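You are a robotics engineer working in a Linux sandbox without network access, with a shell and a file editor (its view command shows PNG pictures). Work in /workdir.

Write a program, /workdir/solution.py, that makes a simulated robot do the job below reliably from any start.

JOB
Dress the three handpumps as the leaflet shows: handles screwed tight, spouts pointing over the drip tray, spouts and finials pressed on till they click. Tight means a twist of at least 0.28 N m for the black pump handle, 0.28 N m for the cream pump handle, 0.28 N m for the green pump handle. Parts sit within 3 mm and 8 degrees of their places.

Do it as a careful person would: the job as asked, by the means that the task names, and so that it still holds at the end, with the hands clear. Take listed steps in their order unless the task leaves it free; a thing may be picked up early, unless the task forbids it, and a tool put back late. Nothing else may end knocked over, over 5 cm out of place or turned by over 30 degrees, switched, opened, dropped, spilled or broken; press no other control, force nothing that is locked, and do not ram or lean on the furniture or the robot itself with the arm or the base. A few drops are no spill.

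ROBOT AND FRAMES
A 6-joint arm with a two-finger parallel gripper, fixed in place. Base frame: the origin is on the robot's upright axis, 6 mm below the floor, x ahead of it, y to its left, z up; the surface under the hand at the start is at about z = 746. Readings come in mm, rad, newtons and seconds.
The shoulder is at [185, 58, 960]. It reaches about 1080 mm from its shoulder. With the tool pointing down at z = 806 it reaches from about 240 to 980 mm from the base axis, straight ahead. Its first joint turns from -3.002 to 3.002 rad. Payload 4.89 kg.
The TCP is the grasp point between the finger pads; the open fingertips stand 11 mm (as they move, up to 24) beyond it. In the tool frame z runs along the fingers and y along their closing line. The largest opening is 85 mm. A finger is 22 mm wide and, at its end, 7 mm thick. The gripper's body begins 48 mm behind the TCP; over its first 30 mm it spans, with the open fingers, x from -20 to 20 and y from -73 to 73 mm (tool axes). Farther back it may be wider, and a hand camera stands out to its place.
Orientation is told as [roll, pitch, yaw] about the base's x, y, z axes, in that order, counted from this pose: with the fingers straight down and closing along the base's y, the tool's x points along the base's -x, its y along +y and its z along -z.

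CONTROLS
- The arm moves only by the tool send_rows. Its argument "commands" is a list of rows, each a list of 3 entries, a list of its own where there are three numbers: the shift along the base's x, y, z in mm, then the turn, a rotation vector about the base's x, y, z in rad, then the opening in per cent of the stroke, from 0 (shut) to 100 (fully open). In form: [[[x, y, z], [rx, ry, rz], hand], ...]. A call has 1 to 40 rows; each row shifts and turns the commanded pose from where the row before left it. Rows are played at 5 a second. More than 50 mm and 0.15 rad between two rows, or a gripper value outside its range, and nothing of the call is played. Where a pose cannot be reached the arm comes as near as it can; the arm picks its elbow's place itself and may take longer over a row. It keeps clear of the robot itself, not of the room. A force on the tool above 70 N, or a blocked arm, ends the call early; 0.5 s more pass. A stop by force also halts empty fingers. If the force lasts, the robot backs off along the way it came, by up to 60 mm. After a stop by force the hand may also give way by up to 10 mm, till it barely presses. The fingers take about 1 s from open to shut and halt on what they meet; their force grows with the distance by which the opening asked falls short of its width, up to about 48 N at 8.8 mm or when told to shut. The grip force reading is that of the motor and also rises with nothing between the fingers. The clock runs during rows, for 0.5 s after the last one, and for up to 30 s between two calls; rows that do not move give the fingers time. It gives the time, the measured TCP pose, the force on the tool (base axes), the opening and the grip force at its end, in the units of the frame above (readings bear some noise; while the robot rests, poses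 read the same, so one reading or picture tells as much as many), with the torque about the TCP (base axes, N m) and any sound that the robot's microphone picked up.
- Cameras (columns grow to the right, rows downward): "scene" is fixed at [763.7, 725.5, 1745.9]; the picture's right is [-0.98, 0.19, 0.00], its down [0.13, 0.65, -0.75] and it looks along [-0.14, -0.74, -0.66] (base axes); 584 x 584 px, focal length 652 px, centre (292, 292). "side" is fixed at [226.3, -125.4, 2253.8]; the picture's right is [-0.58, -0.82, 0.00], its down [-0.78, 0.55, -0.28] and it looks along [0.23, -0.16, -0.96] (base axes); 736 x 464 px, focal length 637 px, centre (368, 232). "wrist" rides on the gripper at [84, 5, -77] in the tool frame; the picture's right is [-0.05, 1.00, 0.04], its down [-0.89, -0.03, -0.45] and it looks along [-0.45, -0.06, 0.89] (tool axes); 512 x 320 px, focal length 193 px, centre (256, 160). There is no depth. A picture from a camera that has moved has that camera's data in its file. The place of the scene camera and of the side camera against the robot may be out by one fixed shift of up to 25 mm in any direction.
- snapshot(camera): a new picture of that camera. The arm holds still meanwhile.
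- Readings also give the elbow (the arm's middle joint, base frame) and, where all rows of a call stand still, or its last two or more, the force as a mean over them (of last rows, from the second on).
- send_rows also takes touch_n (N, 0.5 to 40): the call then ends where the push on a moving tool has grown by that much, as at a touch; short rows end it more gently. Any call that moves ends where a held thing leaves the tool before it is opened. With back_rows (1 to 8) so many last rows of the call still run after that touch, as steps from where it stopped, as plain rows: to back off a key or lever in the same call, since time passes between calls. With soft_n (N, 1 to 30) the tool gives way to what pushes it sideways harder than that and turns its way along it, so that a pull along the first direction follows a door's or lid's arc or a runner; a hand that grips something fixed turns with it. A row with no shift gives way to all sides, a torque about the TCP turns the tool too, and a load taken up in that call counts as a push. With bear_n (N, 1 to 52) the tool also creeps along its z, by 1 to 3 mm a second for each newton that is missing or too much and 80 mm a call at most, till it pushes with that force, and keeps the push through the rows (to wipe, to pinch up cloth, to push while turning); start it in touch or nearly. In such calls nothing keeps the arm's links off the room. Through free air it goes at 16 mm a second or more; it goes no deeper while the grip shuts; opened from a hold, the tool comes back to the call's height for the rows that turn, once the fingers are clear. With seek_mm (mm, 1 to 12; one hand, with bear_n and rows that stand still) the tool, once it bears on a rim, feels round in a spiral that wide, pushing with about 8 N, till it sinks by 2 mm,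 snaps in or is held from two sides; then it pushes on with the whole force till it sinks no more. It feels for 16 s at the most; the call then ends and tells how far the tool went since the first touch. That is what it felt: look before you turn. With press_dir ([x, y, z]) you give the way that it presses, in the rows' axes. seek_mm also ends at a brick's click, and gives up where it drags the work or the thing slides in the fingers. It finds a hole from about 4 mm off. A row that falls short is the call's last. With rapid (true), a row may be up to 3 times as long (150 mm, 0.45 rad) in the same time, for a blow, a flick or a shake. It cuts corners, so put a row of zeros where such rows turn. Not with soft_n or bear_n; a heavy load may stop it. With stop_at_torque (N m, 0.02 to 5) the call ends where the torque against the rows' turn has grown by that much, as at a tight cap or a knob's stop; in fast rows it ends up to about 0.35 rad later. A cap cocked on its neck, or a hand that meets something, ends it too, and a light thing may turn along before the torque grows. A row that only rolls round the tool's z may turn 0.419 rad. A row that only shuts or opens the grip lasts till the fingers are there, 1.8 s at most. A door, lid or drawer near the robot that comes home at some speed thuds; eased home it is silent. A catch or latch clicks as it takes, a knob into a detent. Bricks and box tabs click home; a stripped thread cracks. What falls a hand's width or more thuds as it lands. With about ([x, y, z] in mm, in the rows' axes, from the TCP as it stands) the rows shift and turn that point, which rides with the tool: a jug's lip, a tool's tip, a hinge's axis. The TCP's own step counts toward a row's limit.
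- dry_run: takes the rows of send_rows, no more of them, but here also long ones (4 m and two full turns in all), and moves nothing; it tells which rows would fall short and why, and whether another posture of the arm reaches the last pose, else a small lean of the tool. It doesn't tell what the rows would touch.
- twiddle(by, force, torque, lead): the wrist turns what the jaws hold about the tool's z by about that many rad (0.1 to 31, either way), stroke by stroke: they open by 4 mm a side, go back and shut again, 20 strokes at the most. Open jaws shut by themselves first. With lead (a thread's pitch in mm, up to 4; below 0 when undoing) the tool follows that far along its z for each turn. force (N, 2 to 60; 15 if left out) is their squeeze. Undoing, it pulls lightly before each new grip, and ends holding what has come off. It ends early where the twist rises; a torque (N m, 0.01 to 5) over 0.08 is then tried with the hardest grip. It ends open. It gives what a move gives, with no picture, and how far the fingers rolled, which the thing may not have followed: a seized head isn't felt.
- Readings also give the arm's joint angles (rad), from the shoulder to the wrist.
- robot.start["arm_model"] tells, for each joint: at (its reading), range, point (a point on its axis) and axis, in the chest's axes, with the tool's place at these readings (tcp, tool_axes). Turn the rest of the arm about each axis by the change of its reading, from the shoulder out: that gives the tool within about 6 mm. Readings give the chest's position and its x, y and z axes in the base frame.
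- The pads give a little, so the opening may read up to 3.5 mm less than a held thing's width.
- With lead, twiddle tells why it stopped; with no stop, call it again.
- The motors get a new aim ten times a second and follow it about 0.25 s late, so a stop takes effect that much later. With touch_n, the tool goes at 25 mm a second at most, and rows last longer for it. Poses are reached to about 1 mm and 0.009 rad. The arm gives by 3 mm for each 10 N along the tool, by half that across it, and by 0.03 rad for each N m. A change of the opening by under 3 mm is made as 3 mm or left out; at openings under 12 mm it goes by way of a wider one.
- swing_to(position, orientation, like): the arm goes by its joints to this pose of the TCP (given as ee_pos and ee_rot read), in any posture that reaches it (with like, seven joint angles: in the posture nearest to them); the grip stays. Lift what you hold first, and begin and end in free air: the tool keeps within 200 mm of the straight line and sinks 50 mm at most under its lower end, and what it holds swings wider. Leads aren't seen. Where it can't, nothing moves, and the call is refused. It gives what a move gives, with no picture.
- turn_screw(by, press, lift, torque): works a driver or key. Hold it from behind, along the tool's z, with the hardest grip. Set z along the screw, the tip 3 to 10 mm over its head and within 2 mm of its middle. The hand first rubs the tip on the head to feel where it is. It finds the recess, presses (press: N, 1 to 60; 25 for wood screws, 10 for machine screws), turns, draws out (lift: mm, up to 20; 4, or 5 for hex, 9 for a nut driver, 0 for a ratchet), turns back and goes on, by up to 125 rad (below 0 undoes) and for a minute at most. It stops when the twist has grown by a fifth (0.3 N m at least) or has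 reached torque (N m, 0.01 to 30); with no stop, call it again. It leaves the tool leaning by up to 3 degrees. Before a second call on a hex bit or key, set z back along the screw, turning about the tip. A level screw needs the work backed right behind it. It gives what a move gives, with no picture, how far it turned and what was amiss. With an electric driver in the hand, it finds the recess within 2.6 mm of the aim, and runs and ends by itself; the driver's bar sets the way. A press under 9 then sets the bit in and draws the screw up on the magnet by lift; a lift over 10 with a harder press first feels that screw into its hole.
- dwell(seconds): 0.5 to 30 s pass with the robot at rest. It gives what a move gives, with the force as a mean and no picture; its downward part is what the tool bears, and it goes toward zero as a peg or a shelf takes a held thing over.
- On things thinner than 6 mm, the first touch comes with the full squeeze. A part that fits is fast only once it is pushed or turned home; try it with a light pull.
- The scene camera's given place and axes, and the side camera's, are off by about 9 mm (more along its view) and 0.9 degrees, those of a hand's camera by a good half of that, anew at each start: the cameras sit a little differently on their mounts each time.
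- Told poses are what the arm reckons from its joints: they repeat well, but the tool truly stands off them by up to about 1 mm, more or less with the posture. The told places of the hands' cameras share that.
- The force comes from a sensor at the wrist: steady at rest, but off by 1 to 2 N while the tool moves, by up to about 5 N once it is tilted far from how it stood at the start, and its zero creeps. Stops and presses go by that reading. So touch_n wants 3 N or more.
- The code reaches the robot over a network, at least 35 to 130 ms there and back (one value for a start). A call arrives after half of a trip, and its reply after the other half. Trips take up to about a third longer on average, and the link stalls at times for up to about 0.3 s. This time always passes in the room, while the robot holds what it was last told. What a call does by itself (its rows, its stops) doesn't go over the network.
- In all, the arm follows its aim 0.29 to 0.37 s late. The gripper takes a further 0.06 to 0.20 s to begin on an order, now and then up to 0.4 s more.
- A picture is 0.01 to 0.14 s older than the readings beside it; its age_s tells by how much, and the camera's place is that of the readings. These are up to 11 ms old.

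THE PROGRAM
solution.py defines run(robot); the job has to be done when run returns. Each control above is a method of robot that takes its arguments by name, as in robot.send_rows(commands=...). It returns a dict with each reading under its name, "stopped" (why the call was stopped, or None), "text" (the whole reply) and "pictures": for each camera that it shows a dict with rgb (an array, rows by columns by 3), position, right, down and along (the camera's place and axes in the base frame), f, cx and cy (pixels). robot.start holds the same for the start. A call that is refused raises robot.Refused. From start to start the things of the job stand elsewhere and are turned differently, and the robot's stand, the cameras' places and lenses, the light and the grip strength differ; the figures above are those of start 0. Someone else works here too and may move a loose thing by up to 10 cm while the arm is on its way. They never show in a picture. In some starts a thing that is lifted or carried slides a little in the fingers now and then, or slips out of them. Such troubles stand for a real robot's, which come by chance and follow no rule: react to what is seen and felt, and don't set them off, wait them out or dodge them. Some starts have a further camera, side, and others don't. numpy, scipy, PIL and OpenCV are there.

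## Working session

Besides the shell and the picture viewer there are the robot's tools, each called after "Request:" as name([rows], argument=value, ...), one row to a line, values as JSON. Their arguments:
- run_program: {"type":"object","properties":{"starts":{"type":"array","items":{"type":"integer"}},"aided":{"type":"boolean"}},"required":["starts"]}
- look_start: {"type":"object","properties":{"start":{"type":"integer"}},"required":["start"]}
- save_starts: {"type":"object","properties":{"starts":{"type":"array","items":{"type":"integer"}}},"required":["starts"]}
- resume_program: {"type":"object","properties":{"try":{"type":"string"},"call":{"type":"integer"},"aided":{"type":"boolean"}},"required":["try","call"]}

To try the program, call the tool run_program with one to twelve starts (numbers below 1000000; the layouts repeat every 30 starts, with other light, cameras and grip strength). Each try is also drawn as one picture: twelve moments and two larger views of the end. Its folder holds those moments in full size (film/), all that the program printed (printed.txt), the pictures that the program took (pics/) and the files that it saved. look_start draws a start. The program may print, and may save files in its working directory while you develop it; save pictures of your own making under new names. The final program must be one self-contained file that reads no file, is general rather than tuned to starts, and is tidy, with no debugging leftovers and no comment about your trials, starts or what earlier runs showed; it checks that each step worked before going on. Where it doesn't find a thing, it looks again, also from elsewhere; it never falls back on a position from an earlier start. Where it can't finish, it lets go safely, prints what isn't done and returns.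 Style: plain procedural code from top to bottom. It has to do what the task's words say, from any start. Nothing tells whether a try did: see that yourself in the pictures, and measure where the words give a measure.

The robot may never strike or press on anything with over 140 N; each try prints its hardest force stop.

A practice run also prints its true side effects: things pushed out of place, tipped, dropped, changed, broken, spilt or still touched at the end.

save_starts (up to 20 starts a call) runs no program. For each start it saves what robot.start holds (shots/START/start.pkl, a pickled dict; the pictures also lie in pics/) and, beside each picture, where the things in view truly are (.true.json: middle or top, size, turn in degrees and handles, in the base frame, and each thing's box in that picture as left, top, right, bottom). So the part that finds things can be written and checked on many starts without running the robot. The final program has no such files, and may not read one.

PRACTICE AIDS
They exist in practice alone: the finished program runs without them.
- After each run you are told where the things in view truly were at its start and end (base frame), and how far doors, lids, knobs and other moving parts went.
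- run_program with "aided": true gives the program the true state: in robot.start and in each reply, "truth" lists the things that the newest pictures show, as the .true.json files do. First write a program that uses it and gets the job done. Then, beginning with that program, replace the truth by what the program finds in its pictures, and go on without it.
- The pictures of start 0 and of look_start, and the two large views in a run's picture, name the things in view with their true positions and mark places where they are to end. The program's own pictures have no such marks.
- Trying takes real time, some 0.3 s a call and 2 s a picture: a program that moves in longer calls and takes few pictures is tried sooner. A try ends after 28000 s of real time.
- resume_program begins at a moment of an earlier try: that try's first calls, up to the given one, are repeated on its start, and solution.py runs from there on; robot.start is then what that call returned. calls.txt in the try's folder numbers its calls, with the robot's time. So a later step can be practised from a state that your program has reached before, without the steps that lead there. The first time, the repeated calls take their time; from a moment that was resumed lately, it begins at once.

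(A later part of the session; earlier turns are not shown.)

Request:
run_program(starts=[61,66,78,80], aided=true)

```text
start 61: the program ran to its end; ended at 2349 s after 964 calls; force stops 0; side effects: none; picture: runs/028_start61/film.png
truly, at the start (base frame, mm): drip tray middle [363.0, -362.0, 760.0], turned -119.0 degrees; drip grid middle [314.0, -642.0, 764.0], turned 124.0 degrees; pillar collar middle [784.0, -469.0, 757.0], turned -120.0 degrees; red pump clip middle [180.0, -485.0, 785.0], turned -125.0 degrees; handle ferrule middle [572.0, -335.0, 763.0], turned -13.0 degrees; pillar collar middle [699.0, -320.0, 757.0], turned -162.0 degrees; blue pump clip middle [428.0, -817.0, 785.0], turned -123.0 degrees; handle ferrule middle [880.0, -200.0, 763.0], turned 38.0 degrees; pillar collar middle [904.0, -462.0, 757.0], turned 153.0 degrees; yellow pump clip middle [72.0, -854.0, 785.0], turned 6.0 degrees; handle ferrule middle [722.0, -565.0, 763.0], turned -86.0 degrees; black pump handle middle [681.0, -463.0, 776.0], turned 119.0 degrees; brass finial middle [932.0, -204.0, 763.0], turned -170.0 degrees; swan neck spout middle [152.0, -653.0, 846.0], turned -141.0 degrees; cream pump handle middle [537.0, -222.0, 765.0], turned 179.0 degrees; brass finial middle [652.0, -186.0, 763.0], turned 98.0 degrees
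truly, at the end (base frame, mm): drip tray middle [566.0, -579.0, 765.0], turned -142.0 degrees; drip grid middle [566.0, -579.0, 773.0], turned 39.0 degrees; pillar collar middle [576.0, -419.0, 786.0], turned -37.0 degrees; red pump clip middle [569.0, -411.0, 858.0], turned -139.0 degrees; handle ferrule middle [407.0, -553.0, 851.0], turned 117.0 degrees; pillar collar middle [408.0, -554.0, 786.0], turned 93.0 degrees; blue pump clip middle [484.0, -477.0, 858.0], turned -142.0 degrees; handle ferrule middle [492.0, -486.0, 851.0], turned -18.0 degrees; pillar collar middle [492.0, -487.0, 786.0], turned 130.0 degrees; yellow pump clip middle [400.0, -544.0, 858.0], turned -142.0 degrees; handle ferrule middle [577.0, -420.0, 851.0], turned 57.0 degrees; black pump handle middle [576.0, -420.0, 945.0], turned -15.0 degrees; brass finial middle [576.0, -420.0, 1030.0], turned -9.0 degrees; swan neck spout middle [459.0, -618.0, 862.0], turned -142.0 degrees; cream pump handle middle [492.0, -487.0, 945.0], turned -126.0 degrees; brass finial middle [408.0, -553.0, 1030.0], turned 155.0 degrees
Trouble: INJECTED drop of black handle 61 mm 3 deg.
Trouble: INJECTED drop of grid 64 mm 4 deg.
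Trouble: INJECTED drop of spout 50 mm 0 deg.
Trouble: INJECTED drop of collar 64 mm 18 deg.
Trouble: INJECTED drop of collar 70 mm 0 deg.
Trouble: INJECTED drop of red clip 54 mm 16 deg.
Trouble: INJECTED drop of red clip 36 mm 8 deg.
Trouble: INJECTED drop of red clip 34 mm 5 deg.
Trouble: INJECTED drop of ferrule 53 mm 0 deg.
Trouble: INJECTED drop of finial 48 mm 26 deg.
Trouble: INJECTED drop of finial 48 mm 5 deg.
Trouble: INJECTED drop of finial 67 mm 0 deg.
The three pumps are dressed.
plinth [ 491.8 -486.6  749.6] yaw -141.7 s 0.978 real 2072

start 66: the program ran to its end; ended at 1925 s after 757 calls; force stops 0; side effects: pull collar0 on the floor; picture: runs/028_start66/film.png
truly, at the start (base frame, mm): drip tray middle [417.0, -424.0, 742.0], turned -134.0 degrees; drip grid middle [316.0, -664.0, 746.0], turned -55.0 degrees; pillar collar middle [554.0, -182.0, 739.0], turned 86.0 degrees; red pump clip middle [250.0, -943.0, 768.0], turned -73.0 degrees; handle ferrule middle [559.0, -296.0, 745.0], turned 141.0 degrees; pillar collar middle [816.0, -496.0, 739.0], turned -72.0 degrees; blue pump clip middle [535.0, -710.0, 768.0], turned 29.0 degrees; handle ferrule middle [634.0, -130.0, 745.0], turned 60.0 degrees; pillar collar middle [912.0, -159.0, 739.0], turned -62.0 degrees; yellow pump clip middle [28.0, -854.0, 768.0], turned 111.0 degrees; handle ferrule middle [720.0, -90.0, 745.0], turned -44.0 degrees; black pump handle middle [658.0, -245.0, 748.0], turned -137.0 degrees; brass finial middle [726.0, -285.0, 746.0], turned -130.0 degrees; swan neck spout middle [198.0, -655.0, 831.0], turned -152.0 degrees; cream pump handle middle [978.0, -243.0, 748.0], turned -174.0 degrees; brass finial middle [648.0, -316.0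, 746.0], turned -23.0 degrees
truly, at the end (base frame, mm): drip tray middle [571.0, -594.0, 748.0], turned 38.0 degrees; drip grid middle [571.0, -593.0, 756.0], turned 38.0 degrees; pillar collar middle [-1322.0, 1526.0, -1.0], turned -104.0 degrees; red pump clip middle [250.0, -943.0, 768.0], turned -73.0 degrees; handle ferrule middle [559.0, -296.0, 745.0], turned 141.0 degrees; pillar collar middle [496.0, -499.0, 769.0], turned -64.0 degrees; blue pump clip middle [535.0, -710.0, 768.0], turned 29.0 degrees; handle ferrule middle [634.0, -130.0, 745.0], turned 60.0 degrees; pillar collar middle [584.0, -431.0, 769.0], turned -78.0 degrees; yellow pump clip middle [28.0, -854.0, 768.0], turned 111.0 degrees; handle ferrule middle [720.0, -90.0, 745.0], turned -44.0 degrees; black pump handle middle [658.0, -245.0, 748.0], turned -137.0 degrees; brass finial middle [726.0, -285.0, 746.0], turned -130.0 degrees; swan neck spout middle [463.0, -633.0, 848.0], turned -142.0 degrees; cream pump handle middle [978.0, -243.0, 748.0], turned -174.0 degrees; brass finial middle [648.0, -316.0, 746.0], turned -23.0 degrees
Trouble: INJECTED drop of green handle 35 mm 2 deg.
Trouble: the tray is not where it was.
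Trouble: INJECTED drop of grid 52 mm 5 deg.
Trouble: INJECTED drop of spout 59 mm 30 deg.
Trouble: INJECTED drop of collar 55 mm 1 deg.
Trouble: INJECTED drop of collar 43 mm 14 deg.
Trouble: no such part lies where the hand can take it.
Trouble: no such part lies where the hand can take it.
Trouble: no such part lies where the hand can take it.
Trouble: no such part lies where the hand can take it.
Trouble: no such part lies where the hand can take it.
Trouble: no such part lies where the hand can take it.
Trouble: no such part lies where the hand can take it.
Trouble: no such part lies where the hand can take it.
Trouble: no such part lies where the hand can take it.
Trouble: no such part lies where the hand can take it.
Not done: collar, red clip, blue clip, yellow clip, ferrule, ferrule, ferrule, black handle, cream handle, green handle, finial, finial, finial.
plinth [ 496.8 -498.8  732. ] yaw -141.8 s 1.002 real 1626

start 78: the program ran to its end; ended at 2470 s after 997 calls; force stops 0; side effects: pull ferrule2 on the floor; picture: runs/028_start78/film.png
truly, at the start (base frame, mm): drip tray middle [432.0, -368.0, 746.0], turned 38.0 degrees; drip grid middle [372.0, -296.0, 749.0], turned -133.0 degrees; pillar collar middle [622.0, -122.0, 743.0], turned -59.0 degrees; red pump clip middle [318.0, -521.0, 770.0], turned -115.0 degrees; handle ferrule middle [688.0, -131.0, 748.0], turned -85.0 degrees; pillar collar middle [788.0, -435.0, 743.0], turned -6.0 degrees; blue pump clip middle [427.0, -670.0, 770.0], turned -60.0 degrees; handle ferrule middle [770.0, -193.0, 748.0], turned -16.0 degrees; pillar collar middle [782.0, -348.0, 743.0], turned -11.0 degrees; yellow pump clip middle [359.0, -845.0, 770.0], turned -100.0 degrees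; handle ferrule middle [664.0, -30.0, 748.0], turned 171.0 degrees; black pump handle middle [685.0, -196.0, 751.0], turned -146.0 degrees; brass finial middle [975.0, -103.0, 749.0], turned 6.0 degrees; swan neck spout middle [133.0, -584.0, 828.0], turned -116.0 degrees; cream pump handle middle [581.0, -89.0, 751.0], turned 147.0 degrees; brass finial middle [896.0, -255.0, 749.0], turned 121.0 degrees
truly, at the end (base frame, mm): drip tray middle [654.0, -475.0, 751.0], turned 44.0 degrees; drip grid middle [653.0, -474.0, 759.0], turned -136.0 degrees; pillar collar middle [576.0, -394.0, 771.0], turned -92.0 degrees; red pump clip middle [642.0, -315.0, 839.0], turned -138.0 degrees; handle ferrule middle [575.0, -394.0, 833.0], turned -176.0 degrees; pillar collar middle [502.0, -465.0, 771.0], turned 22.0 degrees; blue pump clip middle [567.0, -385.0, 839.0], turned -136.0 degrees; handle ferrule middle [649.0, -323.0, 833.0], turned 147.0 degrees; pillar collar middle [648.0, -323.0, 771.0], turned 106.0 degrees; yellow pump clip middle [493.0, -456.0, 839.0], turned -136.0 degrees; handle ferrule middle [523.0, -20.0, 7.0], turned -98.0 degrees; black pump handle middle [690.0, -199.0, 751.0], turned -153.0 degrees; brass finial middle [975.0, -103.0, 749.0], turned 6.0 degrees; swan neck spout middle [557.0, -520.0, 843.0], turned -133.0 degrees; cream pump handle middle [581.0, -89.0, 751.0], turned 147.0 degrees; brass finial middle [896.0, -255.0, 749.0], turned 121.0 degrees
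Trouble: INJECTED drop of grid 50 mm 2 deg.
Trouble: INJECTED drop of spout 58 mm 0 deg.
Trouble: INJECTED drop of collar 46 mm 14 deg.
Trouble: INJECTED drop of collar 45 mm 14 deg.
Trouble: INJECTED drop of red clip 68 mm 16 deg.
Trouble: INJECTED drop of red clip 52 mm 5 deg.
Trouble: INJECTED drop of red clip 64 mm 20 deg.
Trouble: INJECTED drop of ferrule 42 mm 10 deg.
Trouble: no such part lies where the hand can take it.
Trouble: no such part lies where the hand can take it.
Trouble: no such part lies where the hand can take it.
Trouble: the arm did not get through (fell short).
Trouble: no such part lies where the hand can take it.
Trouble: no such part lies where the hand can take it.
Trouble: no such part lies where the hand can take it.
Trouble: the arm did not get through (fell short).
Trouble: no such part lies where the hand can take it.
Trouble: no such part lies where the hand can take it.
Not done: ferrule, black handle, cream handle, green handle, finial, finial, finial.
plinth [ 575.3 -393.9  735.5] yaw -136.3 s 0.930 real 2095

start 80: the program ran to its end; ended at 2809 s after 1108 calls; force stops 1, the hardest at 83 N; side effects: none; picture: runs/028_start80/film.png
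truly, at the start (base frame, mm): drip tray middle [525.0, -165.0, 742.0], turned -62.0 degrees; drip grid middle [655.0, -416.0, 746.0], turned -13.0 degrees; pillar collar middle [677.0, 173.0, 739.0], turned 38.0 degrees; red pump clip middle [532.0, -505.0, 769.0], turned -41.0 degrees; handle ferrule middle [542.0, 152.0, 745.0], turned 170.0 degrees; pillar collar middle [457.0, 40.0, 739.0], turned -108.0 degrees; blue pump clip middle [902.0, -479.0, 769.0], turned -38.0 degrees; handle ferrule middle [707.0, 26.0, 745.0], turned 121.0 degrees; pillar collar middle [888.0, 305.0, 739.0], turned -57.0 degrees; yellow pump clip middle [665.0, -712.0, 769.0], turned 9.0 degrees; handle ferrule middle [975.0, 147.0, 745.0], turned -63.0 degrees; black pump handle middle [865.0, 60.0, 748.0], turned 38.0 degrees; brass finial middle [578.0, 67.0, 746.0], turned 57.0 degrees; swan neck spout middle [530.0, -602.0, 833.0], turned -88.0 degrees; cream pump handle middle [448.0, 340.0, 748.0], turned -175.0 degrees; brass finial middle [868.0, 120.0, 746.0], turned -63.0 degrees
truly, at the end (base frame, mm): drip tray middle [800.0, -169.0, 748.0], turned -90.0 degrees; drip grid middle [800.0, -169.0, 757.0], turned -91.0 degrees; pillar collar middle [675.0, -55.0, 770.0], turned -121.0 degrees; red pump clip middle [663.0, -55.0, 846.0], turned -90.0 degrees; handle ferrule middle [676.0, -281.0, 839.0], turned 112.0 degrees; pillar collar middle [675.0, -168.0, 770.0], turned 64.0 degrees; blue pump clip middle [663.0, -167.0, 846.0], turned -93.0 degrees; handle ferrule middle [676.0, -168.0, 839.0], turned -128.0 degrees; pillar collar middle [674.0, -280.0, 770.0], turned -148.0 degrees; yellow pump clip middle [663.0, -280.0, 846.0], turned -89.0 degrees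; handle ferrule middle [675.0, -55.0, 839.0], turned 132.0 degrees; black pump handle middle [676.0, -55.0, 937.0], turned -20.0 degrees; brass finial middle [676.0, -168.0, 1026.0], turned 21.0 degrees; swan neck spout middle [762.0, -168.0, 850.0], turned -90.0 degrees; cream pump handle middle [675.0, -167.0, 937.0], turned 44.0 degrees; brass finial middle [676.0, -55.0, 1027.0], turned -153.0 degrees
Trouble: INJECTED drop of grid 54 mm 4 deg.
Trouble: the red clip is not where it was.
Trouble: the spout is not where it was.
Trouble: INJECTED drop of spout 54 mm 8 deg.
Trouble: INJECTED drop of collar 69 mm 16 deg.
Trouble: INJECTED drop of collar 47 mm 23 deg.
Trouble: INJECTED drop of red clip 68 mm 16 deg.
Trouble: INJECTED drop of red clip 30 mm 28 deg.
Trouble: INJECTED drop of red clip 42 mm 11 deg.
Trouble: the yellow clip is not where it was.
Trouble: INJECTED drop of ferrule 34 mm 15 deg.
Trouble: INJECTED drop of black handle 46 mm 3 deg.
Trouble: INJECTED drop of finial 64 mm 0 deg.
Trouble: INJECTED drop of finial 50 mm 0 deg.
Trouble: INJECTED drop of finial 52 mm 10 deg.
Trouble: the finial did not click.
Trouble: the finial did not click.
Trouble: the finial did not click.
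Trouble: the finial did not click.
Trouble: the finial did not click.
Trouble: the finial did not click.
Trouble: the finial did not click.
Trouble: the finial did not click.
Trouble: the finial did not click.
Trouble: the finial did not click.
Not done: finial, finial.
plinth [ 674.9 -168.5  731.2] yaw -90.2 s 1.027 real 2655
```

```bash
cd /workdir && ls && wc -l src/*.py && ls -d */ && ls tries 2>/dev/null | tail -20
```

```text
ba.py
bak
dev.py
e1.py
e2.py
e3.py
e4.py
e5.py
e6.py
e7.py
e8.py
ed.py
gr.py
ins.py
lg.py
lib.py
ls.sh
m0.py
meas.pkl
meas.py
mk.sh
off.py
ortho0.py
pics
runs
sheet.py
shots
sl.py
sl2.py
solution.py
src
start0
sv.py
t.py
t1.py
t10.py
t11.py
t12.py
t13.py
t14.py
t2.py
t3.py
t4.py
t5.py
t6.py
t7.py
t8.py
t9.py
tile.py
v
x_exp_old.py
xlib.py
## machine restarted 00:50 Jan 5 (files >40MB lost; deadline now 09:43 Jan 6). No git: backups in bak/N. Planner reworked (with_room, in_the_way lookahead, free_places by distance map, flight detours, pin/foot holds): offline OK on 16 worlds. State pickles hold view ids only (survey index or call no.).
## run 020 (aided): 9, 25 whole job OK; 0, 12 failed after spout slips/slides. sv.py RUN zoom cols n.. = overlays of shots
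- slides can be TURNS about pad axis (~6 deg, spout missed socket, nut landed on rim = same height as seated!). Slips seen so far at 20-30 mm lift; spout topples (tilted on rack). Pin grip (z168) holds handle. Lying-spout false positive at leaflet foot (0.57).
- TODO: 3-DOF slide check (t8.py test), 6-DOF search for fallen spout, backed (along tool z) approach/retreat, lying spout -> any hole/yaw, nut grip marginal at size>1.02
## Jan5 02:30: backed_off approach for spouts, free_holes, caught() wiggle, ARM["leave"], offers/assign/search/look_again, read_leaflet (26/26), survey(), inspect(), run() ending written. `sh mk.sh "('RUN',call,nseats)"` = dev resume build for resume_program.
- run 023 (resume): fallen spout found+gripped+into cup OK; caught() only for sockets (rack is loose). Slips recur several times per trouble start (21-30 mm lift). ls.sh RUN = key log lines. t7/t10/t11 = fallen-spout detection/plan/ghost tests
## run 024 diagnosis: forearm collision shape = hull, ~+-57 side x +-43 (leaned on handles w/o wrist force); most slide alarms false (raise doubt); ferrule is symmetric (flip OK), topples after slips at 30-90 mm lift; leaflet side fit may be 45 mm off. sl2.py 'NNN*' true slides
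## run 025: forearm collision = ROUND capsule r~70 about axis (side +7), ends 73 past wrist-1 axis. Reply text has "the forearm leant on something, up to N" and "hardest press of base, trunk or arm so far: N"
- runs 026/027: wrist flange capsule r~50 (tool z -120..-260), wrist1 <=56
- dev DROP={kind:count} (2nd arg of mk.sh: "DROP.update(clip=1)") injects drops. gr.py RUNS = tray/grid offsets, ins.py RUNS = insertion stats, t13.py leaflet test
  183 src/a_shapes.py
  244 src/b_fit.py
  243 src/c_find.py
  183 src/d_arm.py
   75 src/e_travel.py
  161 src/f_survey.py
  259 src/g_plan.py
  344 src/h_work.py
 1692 total
bak/
pics/
runs/
shots/
src/
start0/
v/
```

```bash
cd /workdir && cat src/h_work.py
```

```text
# ---------------------------------------------------------------- taking and putting

# A part's height over its seat at which it first meets it, below which it has entered, and below which it is home.
ENTRIES = dict(tray=(7, 4, 2.3), grid=(17, 9, 3), spout=(17.5, 11, 6), collar=(45, 14, 5), clip=(60, 11, 5),
               ferrule=(43.5, 14, 5), handle=(14.5, 12, 11), finial=(9.6, 6, 5))
SNAPPING = ("spout", "finial")


def lower(*targets):
    """Go through poses nearby, watching for anything in the way."""
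    poses = [p for leg in zip((ARM["aim"],) + targets, targets) for p in route(*leg, 5)]
    if play(poses + poses[-1:], touch_n=6):
        require(distance(ARM["tool"], targets[-1]) < 2, "the hand met something on its way down")
    else:
        trim(targets[-1])


def let_go():
    """If the hand is at a part, open it and draw it back."""
    if ARM["leave"] is not None:
        thing, opening = ARM["leave"]
        ARM.update(held=None, leave=None)
        jaws(opening)
        move(backed_off(ARM["aim"], thing), 10)


def stayed(thing):
    return support(thing, [snap()]) > 0.3


def check_on(thing):
    """Look whether a part and those around it still lie where they were, and refine its place by the new picture."""
    view = snap()
    settle(thing, thing["views"] + [view], (3, 2, 2))
    require(support(thing, [view]) > 0.3, f"the {name(thing)} is not where it was")
    thing["score"] = max(thing["score"], match(thing, [view], 3))
    for other in loose_parts():
        if other.get("doubts", 0) < 2 and gap_between(thing, other) < 180 and support(other, [view]) < 0.25:
            other.update(doubted=True, doubts=other.get("doubts", 0) + 1)
            raise RuntimeError(f"the {name(other)} is not where it was")


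def grasp(plan):
    thing = plan["thing"]
    require(travel(backed_off(plan["tool"], thing), plan["opening"]), f"there is no way to the {name(thing)}")
    for shares in ((1, 0), (0,)):
        check_on(thing)
        tool = thing["pose"] @ inverse(plan["grip"])
        require(distance(tool, plan["tool"]) < 6, f"the {name(thing)} has shifted")
        ARM["leave"] = thing, plan["opening"]
        lower(*(backed_off(tool, thing, share) for share in shares))
    jaws(0)
    require(abs(ARM["width"] + 1 - plan["width"]) < 4.5, f"the fingers did not close on the {name(thing)}")
    grip = inverse(ARM["tool"]) @ thing["pose"]
    grip = shifted(grip, -Y * carry(grip, np.array(plan["hold"][0]) * size(thing)))
    ARM.update(held=thing, grip=grip, clicked=False)
    thing.update(pose=ARM["tool"] @ grip, lay=thing["pose"], taken=grip, gripped=ARM["width"], pinched=plan["hold"][0],
                 sag=-ARM["tool"][2, :3], views=[], clicked=False, score=1)


def lies_flat(rack):
    """Whether the rack still lies on the table, though perhaps nudged."""
    view = snap()
    if support(rack, [view]) < 0.35:
        fit(rack, [view], (2, 2, 0, 0, 0, 1), (8, 7, 6, 5, 4, 3))
    return support(rack, [view]) > 0.3


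def lift(thing):
    """Lift the held part clear. A spout is set straight first, and rocked if its rack clings to it."""
    if thing["kind"] != "spout" or not upright(thing):
        move(shifted(ARM["aim"], 30 * Z), 5)
        return
    foot, rack = spot(thing, 9 * Z), things_of("spout rack")[0]
    straight = turned(ARM["aim"], np.cross(thing["pose"][:3, 2], Z), foot)
    for rock in np.array([0, 1.5, 3]) * DEG:
        move(straight, 3, touch_n=8)
        play([shifted(turned(straight, rock * turn(Z * k) @ X, foot), Z * k) for k in range(1, 22, 1 if rock else 4)])
        move(shifted(straight, 30 * Z), 5)
        if rack["pose"] is None or lies_flat(rack):
            return
    move(straight, 3, touch_n=8)
    let_go()
    raise RuntimeError("the spout did not come out of its rack")


def slide_match(thing, view, index):
    """How much of the outline lies on edges, counting those parts that tell of a slide between the pads."""
    _, slope, offset, clarity, length = edge_offsets(thing, view, index, 2)
    weight = length * np.sqrt(1.001 - (unit(slope) @ ARM["tool"][:3, 1]) ** 2)
    return (weight * clarity * np.exp(-offset ** 2)).sum() / (weight.sum() + 5)


def look_in_hand(thing, missed=()):
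    """See whether the held part has sunk or turned between the pads, and correct the grip where the picture clearly shows it.

    Grips like those with which the part has missed its seat count as less likely.
    """
    view, tool = snap(), ARM["tool"]
    taken = dict(thing, pose=tool @ thing["taken"])
    pads = pose(spot(taken, thing["pinched"]), tool[:3, :3])
    step = 3.5 / np.linalg.norm(carry(inverse(pads), skin(taken))[:, ::2], axis=1).max()
    turns = step * np.arange(-int(15 * DEG / step), int(15 * DEG / step) + 1)
    downs = [-Z] + [tool[:3, :3] @ thing["sag"]] * int(tool[2, :3] @ thing["sag"] > -0.9)
    guesses, fits = [(0.0, taken["pose"]), (0.02, thing["pose"])], [(-0.2, thing["pose"])]
    for angle, slide in itertools.product(turns, [0 * Z] + [down * far for down in downs for far in (3, 6, 9)]):
        thing["pose"] = shifted(turned(taken["pose"], tool[:3, 1] * angle, pads[:3, 3]), slide)
        fit(thing, [view], (0.25, 0.1, 0.25, 0, 5 * step, 0), (3, 2, 2), pads)
        moved = np.hypot(np.linalg.norm(slide), angle / DEG)
        guesses.append((0.13 + 0.008 * moved, thing["pose"]) if moved else (0.0, thing["pose"]))
    for doubt, thing["pose"] in guesses:
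        index = outline(thing, view, [])
        misses = sum(np.hypot(*(tool @ grip - thing["pose"])[:2, 3]) < 4 for grip in missed)
        if len(index) > 4:
            fits.append((slide_match(thing, view, index) - doubt - 0.07 * misses, thing["pose"] if doubt else taken["pose"]))
    thing["pose"] = max(fits, key=first)[1]
    ARM["grip"] = inverse(tool) @ thing["pose"]


def height_over(thing, goal):
    return (thing["pose"][2, 3] - goal[2, 3]) / size(thing)


def caught():
    """Whether the held part's foot is in a hole: it then meets the hole's wall to either side."""
    begin, felt = ARM["tool"], True
    for side in (1, -1):
        felt = felt and move(shifted(begin, 7 * side * unit(begin[:3, 1] * [1, 1, 0]) + Z), 1.5, touch_n=4)
        move(begin, 5)
    return felt


def insert(thing, goal):
    """Bring the held part over its seat and let it down by feel. The tray and the grid have play there, and are centred."""
    socket = thing["kind"] == "spout" and depth_in(things_of("plinth")[0], goal[None, :3, 3])[0] > 0
    meets, entered, home = ENTRIES[thing["kind"]]
    above, missed = shifted(goal, Z * (meets * size(thing) + 7)), []
    for reaches in ((3, 5), (5,), (5, 9)):
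        for look in (True, False):
            if not move(above @ inverse(ARM["grip"]), 5, touch_n=5):
                trim(above @ inverse(ARM["grip"]))
            if look:
                look_in_hand(thing, missed)
        for reach in (0,) + reaches:
            if reach:
                play([ARM["aim"]] * 5, bear_n=8, seek_mm=reach, press_dir=[0, 0, -1])
            touched = move(shifted(ARM["aim"], Z * (goal[2, 3] - thing["pose"][2, 3] - 9)), 2.5, touch_n=4)
            if not touched or height_over(thing, goal) < home:
                break
        if touched and height_over(thing, goal) < entered and (not socket or caught()):
            if thing["kind"] in ("tray", "grid"):
                trim(at_height(goal @ inverse(ARM["grip"]), ARM["tool"][2, 3] + 0.7))
            return
        missed.append(ARM["grip"])
        move(shifted(ARM["aim"], Z * (above[2, 3] + 10 - thing["pose"][2, 3])), 5)
    raise RuntimeError(f"the {name(thing)} did not go into its seat")


def press():
    """Push straight down, harder and harder and giving way sideways, till something clicks; then ease off."""
    begin = ARM["tool"]
    for _ in range(14):
        if ARM["clicked"] or ARM["force"][2] > 58 or distance(begin, ARM["tool"]) > 7:
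            break
        move(shifted(ARM["aim"], [*(0.12 * ARM["force"][:2]), -min((63 - ARM["force"][2]) / 3.3, 5)]), 2.6)
    move(ARM["tool"], 5)
    return ARM["clicked"]


def put(plan, goals):
    """Carry the held part to the plan's goal, or to another of the goals if it has slid too far for that, and leave it there."""
    thing = plan["thing"]
    for _ in range(3):
        require(travel(plan["goal"] @ inverse(ARM["grip"]), 0), f"there is no way for the {name(thing)}")
        look_in_hand(thing)
        if distance(inverse(plan["grip"]), inverse(ARM["grip"])) < 3 and np.linalg.norm(turn_between(plan["grip"], ARM["grip"])) < 3 * DEG:
            break
        plan = best_goal(dict(plan, grip=ARM["grip"]), goals, scenery(neighbours(thing)), {})
        require(plan["cost"] < np.inf, f"the {name(thing)} has slid too far in the fingers")
    ARM["leave"] = thing, plan["release"]
    if "seat" in plan or thing["kind"] == "spout" and plan["goal"][2, 2] > 0.99:
        insert(thing, plan["goal"])
    elif not move(shifted(plan["goal"], 12 * Z) @ inverse(ARM["grip"]), 5, touch_n=5):
        move(shifted(ARM["aim"], -40 * Z), 2.5, touch_n=4)
    thing["clicked"] = "seat" in plan and thing["kind"] in SNAPPING and press()
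    let_go()
    thing["pose"] = shifted(plan["goal"], 6 * Z) if "seat" in plan and thing["kind"] == "handle" else plan["goal"]
    require(stayed(thing), f"the {name(thing)} is not where it was put")


# ---------------------------------------------------------------- fastening

def hand_over(thing, height, roll, opening):
    """Lower the upright hand over a part on a pump till the TCP is at this height on it, with the last joint at this angle."""
    tool = hand_pose(thing["pose"][:3, 3] + Z * height, 0)
    tool = rolled(tool, roll - posture(tool)[0][5])
    require(travel(tool, opening), f"there is no way to the {name(thing)}")
    ARM["leave"] = thing, opening
    lower(tool)
    return tool


def screw_tight(handle):
    """Spin a handle down its thread in long strokes from above, then tighten it by the twist that the wrist feels."""
    width = 38 * size(handle)
    begin = hand_over(handle, 116 * size(handle) + fingertip(width), -2.7, width + 20)
    for _ in range(9):
        jaws(0)
        require(abs(ARM["width"] - width) < 6, f"the fingers did not close on the {name(handle)}")
        stopped = play([rolled(ARM["aim"], 0.15 * k) for k in range(1, 37)], bear_n=6, stop_at_torque=0.35)
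        if stopped:
            stopped = note(ARM["robot"].twiddle(by=3, force=40, torque=0.45))["stopped"]
        jaws(width + 20)
        if "rose to the torque" in str(stopped):
            return let_go()
        back = -2.7 - posture(ARM["aim"])[0][5]
        play([rolled(ARM["aim"], back * k / 15) for k in range(1, 16)], rapid=True)
        move(begin, 5)
        trim(begin)
    raise RuntimeError(f"the {name(handle)} did not get tight")


def press_home(thing):
    """Press a spout by its nut, or a finial with the shut fingertips."""
    if thing["kind"] == "spout":
        plan = best_plan(thing, None, neighbours(thing), HOLDS["spout"][:1])
        require(plan["cost"] < np.inf, "the hand does not get at the spout's nut")
        grasp(plan)
    else:
        ARM["clicked"] = False
        hand_over(thing, 29 * size(thing) + fingertip(0) + 10, 0, 0)
        move(shifted(ARM["aim"], -16 * Z), 2.5, touch_n=4)
    thing["clicked"] = press()
    let_go()
    require(thing["clicked"], f"the {name(thing)} did not click")


def seated(thing, seat):
    """Whether a part sits in a seat, though perhaps not yet fastened."""
    off = min(np.linalg.norm(turn_between(thing["pose"], goal)) for goal in seat_poses(seat))
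    return (thing["shape"] is seat["shape"] and np.linalg.norm((thing["pose"] - seat["pose"])[:2, 3]) < 5
            and height_over(thing, seat["pose"]) < ENTRIES[thing["kind"]][1] and off < (12 if thing["kind"] in ROUND else 6) * DEG)


# ---------------------------------------------------------------- the job

def free_hand(seats):
    """Put what the hand still holds on a free place, and draw the hand back."""
    thing = ARM["held"]
    if thing is None:
        return let_go()
    held = dict(thing=thing, grip=ARM["grip"], width=ARM["width"], cost=0)
    thing["doubted"] = True
    as_it_lay = resting(thing, turn_between(pose(), thing["lay"]) / DEG)
    for rise, rests in itertools.product((0, 5, 14), (set_down_rests(thing), [as_it_lay])):
        for places in parking_places(thing, rests, seats):
            goals = [shifted(place, Z * rise) for place in places]
            plan = best_goal(held, goals, scenery(neighbours(thing)), {})
            if plan["cost"] < np.inf:
                return put(plan, goals)
    raise RuntimeError(f"there is no place to set the {name(thing)} down")


def leave_here():
    """Let what the hand holds down till it rests on something, and let go."""
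    if ARM["held"] is not None:
        move(shifted(ARM["aim"], Z * (WORLD["table"] - 5 - skin(ARM["held"])[:, 2].min())), 5, touch_n=4)
    let_go()


def work_on(seat, seats):
    """Make one move toward filling a seat. A part is in doubt while it is handled, and is looked for if that went wrong."""
    free_hand(seats)
    for thing in WORLD["things"]:
        if thing.get("doubted") or thing["pose"] is None and thing["shape"] is seat["shape"]:
            look_again(thing, seats)
    thing = next((part for part in loose_parts() if seated(part, seat)), None)
    if thing is not None:
        thing["doubted"] = True
        if thing["kind"] == "handle":
            screw_tight(thing)
        elif thing["kind"] in SNAPPING and not thing.get("clicked"):
            press_home(thing)
        thing.update(pose=seat["pose"], mounted=True, doubted=False)
        seat["part"] = thing
        return
    plan = next_move(seat, seats)
    for thing in loose_parts():
        thing["doubted"] = thing is plan["thing"] if plan["cost"] < np.inf else thing["shape"] is seat["shape"]
    require(plan["cost"] < np.inf, "no such part lies where the hand can take it")
    WORLD["failed"] += [plan["tool"], plan["goal"] @ inverse(plan["grip"])]
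    grasp(plan)
    lift(plan["thing"])
    put(plan, seat_poses(seat) if "seat" in plan else [plan["goal"]])
    del WORLD["failed"][-2:]
    plan["thing"]["doubted"] = "seat" not in plan


def attempt(step, *arguments):
    """Carry out a step. Tells whether it went without trouble."""
    try:
        step(*arguments)
    except (RuntimeError, ARM["robot"].Refused) as trouble:
        print(f"Trouble: {trouble}.")
        return False
    return True


def fill(seat, seats):
    """Get a part into a seat and fasten it. Tells whether that was done."""
    troubles = 0
    for _ in range(24):
        if "part" not in seat and troubles < 10:
            troubles += not attempt(work_on, seat, seats)
    return "part" in seat


def inspect(seats):
    """Look at the pumps from three sides; a seat whose part does not show there counts as empty."""
    plinth, views = things_of("plinth")[0], []
    for side in (-90, 0, 90):
        views += picture_of(spot(plinth, (0, 50, 120)), heading(plinth["pose"][:3, 1]) + side * DEG, 40, 320)
    for seat in seats:
        if "part" in seat and support(seat["part"], views) < 0.25:
            del seat["part"]


def run(robot):
    learn_arm(robot)
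    home, seats = at_radius(ARM["tool"], 420), []
    if not any(attempt(survey, seats) for _ in range(3)):
        print("Not done: no part is fitted.")
        return
    for seat in seats:
        if not fill(seat, seats):
            break
    if not attempt(free_hand, seats):
        attempt(leave_here)
    attempt(inspect, seats)
    attempt(travel, at_height(home, WORLD["table"] + 430), 85)
    undone = [name(seat) for seat in seats if "part" not in seat]
    print("Not done: " + ", ".join(undone) + "." if undone else "The three pumps are dressed.")
```

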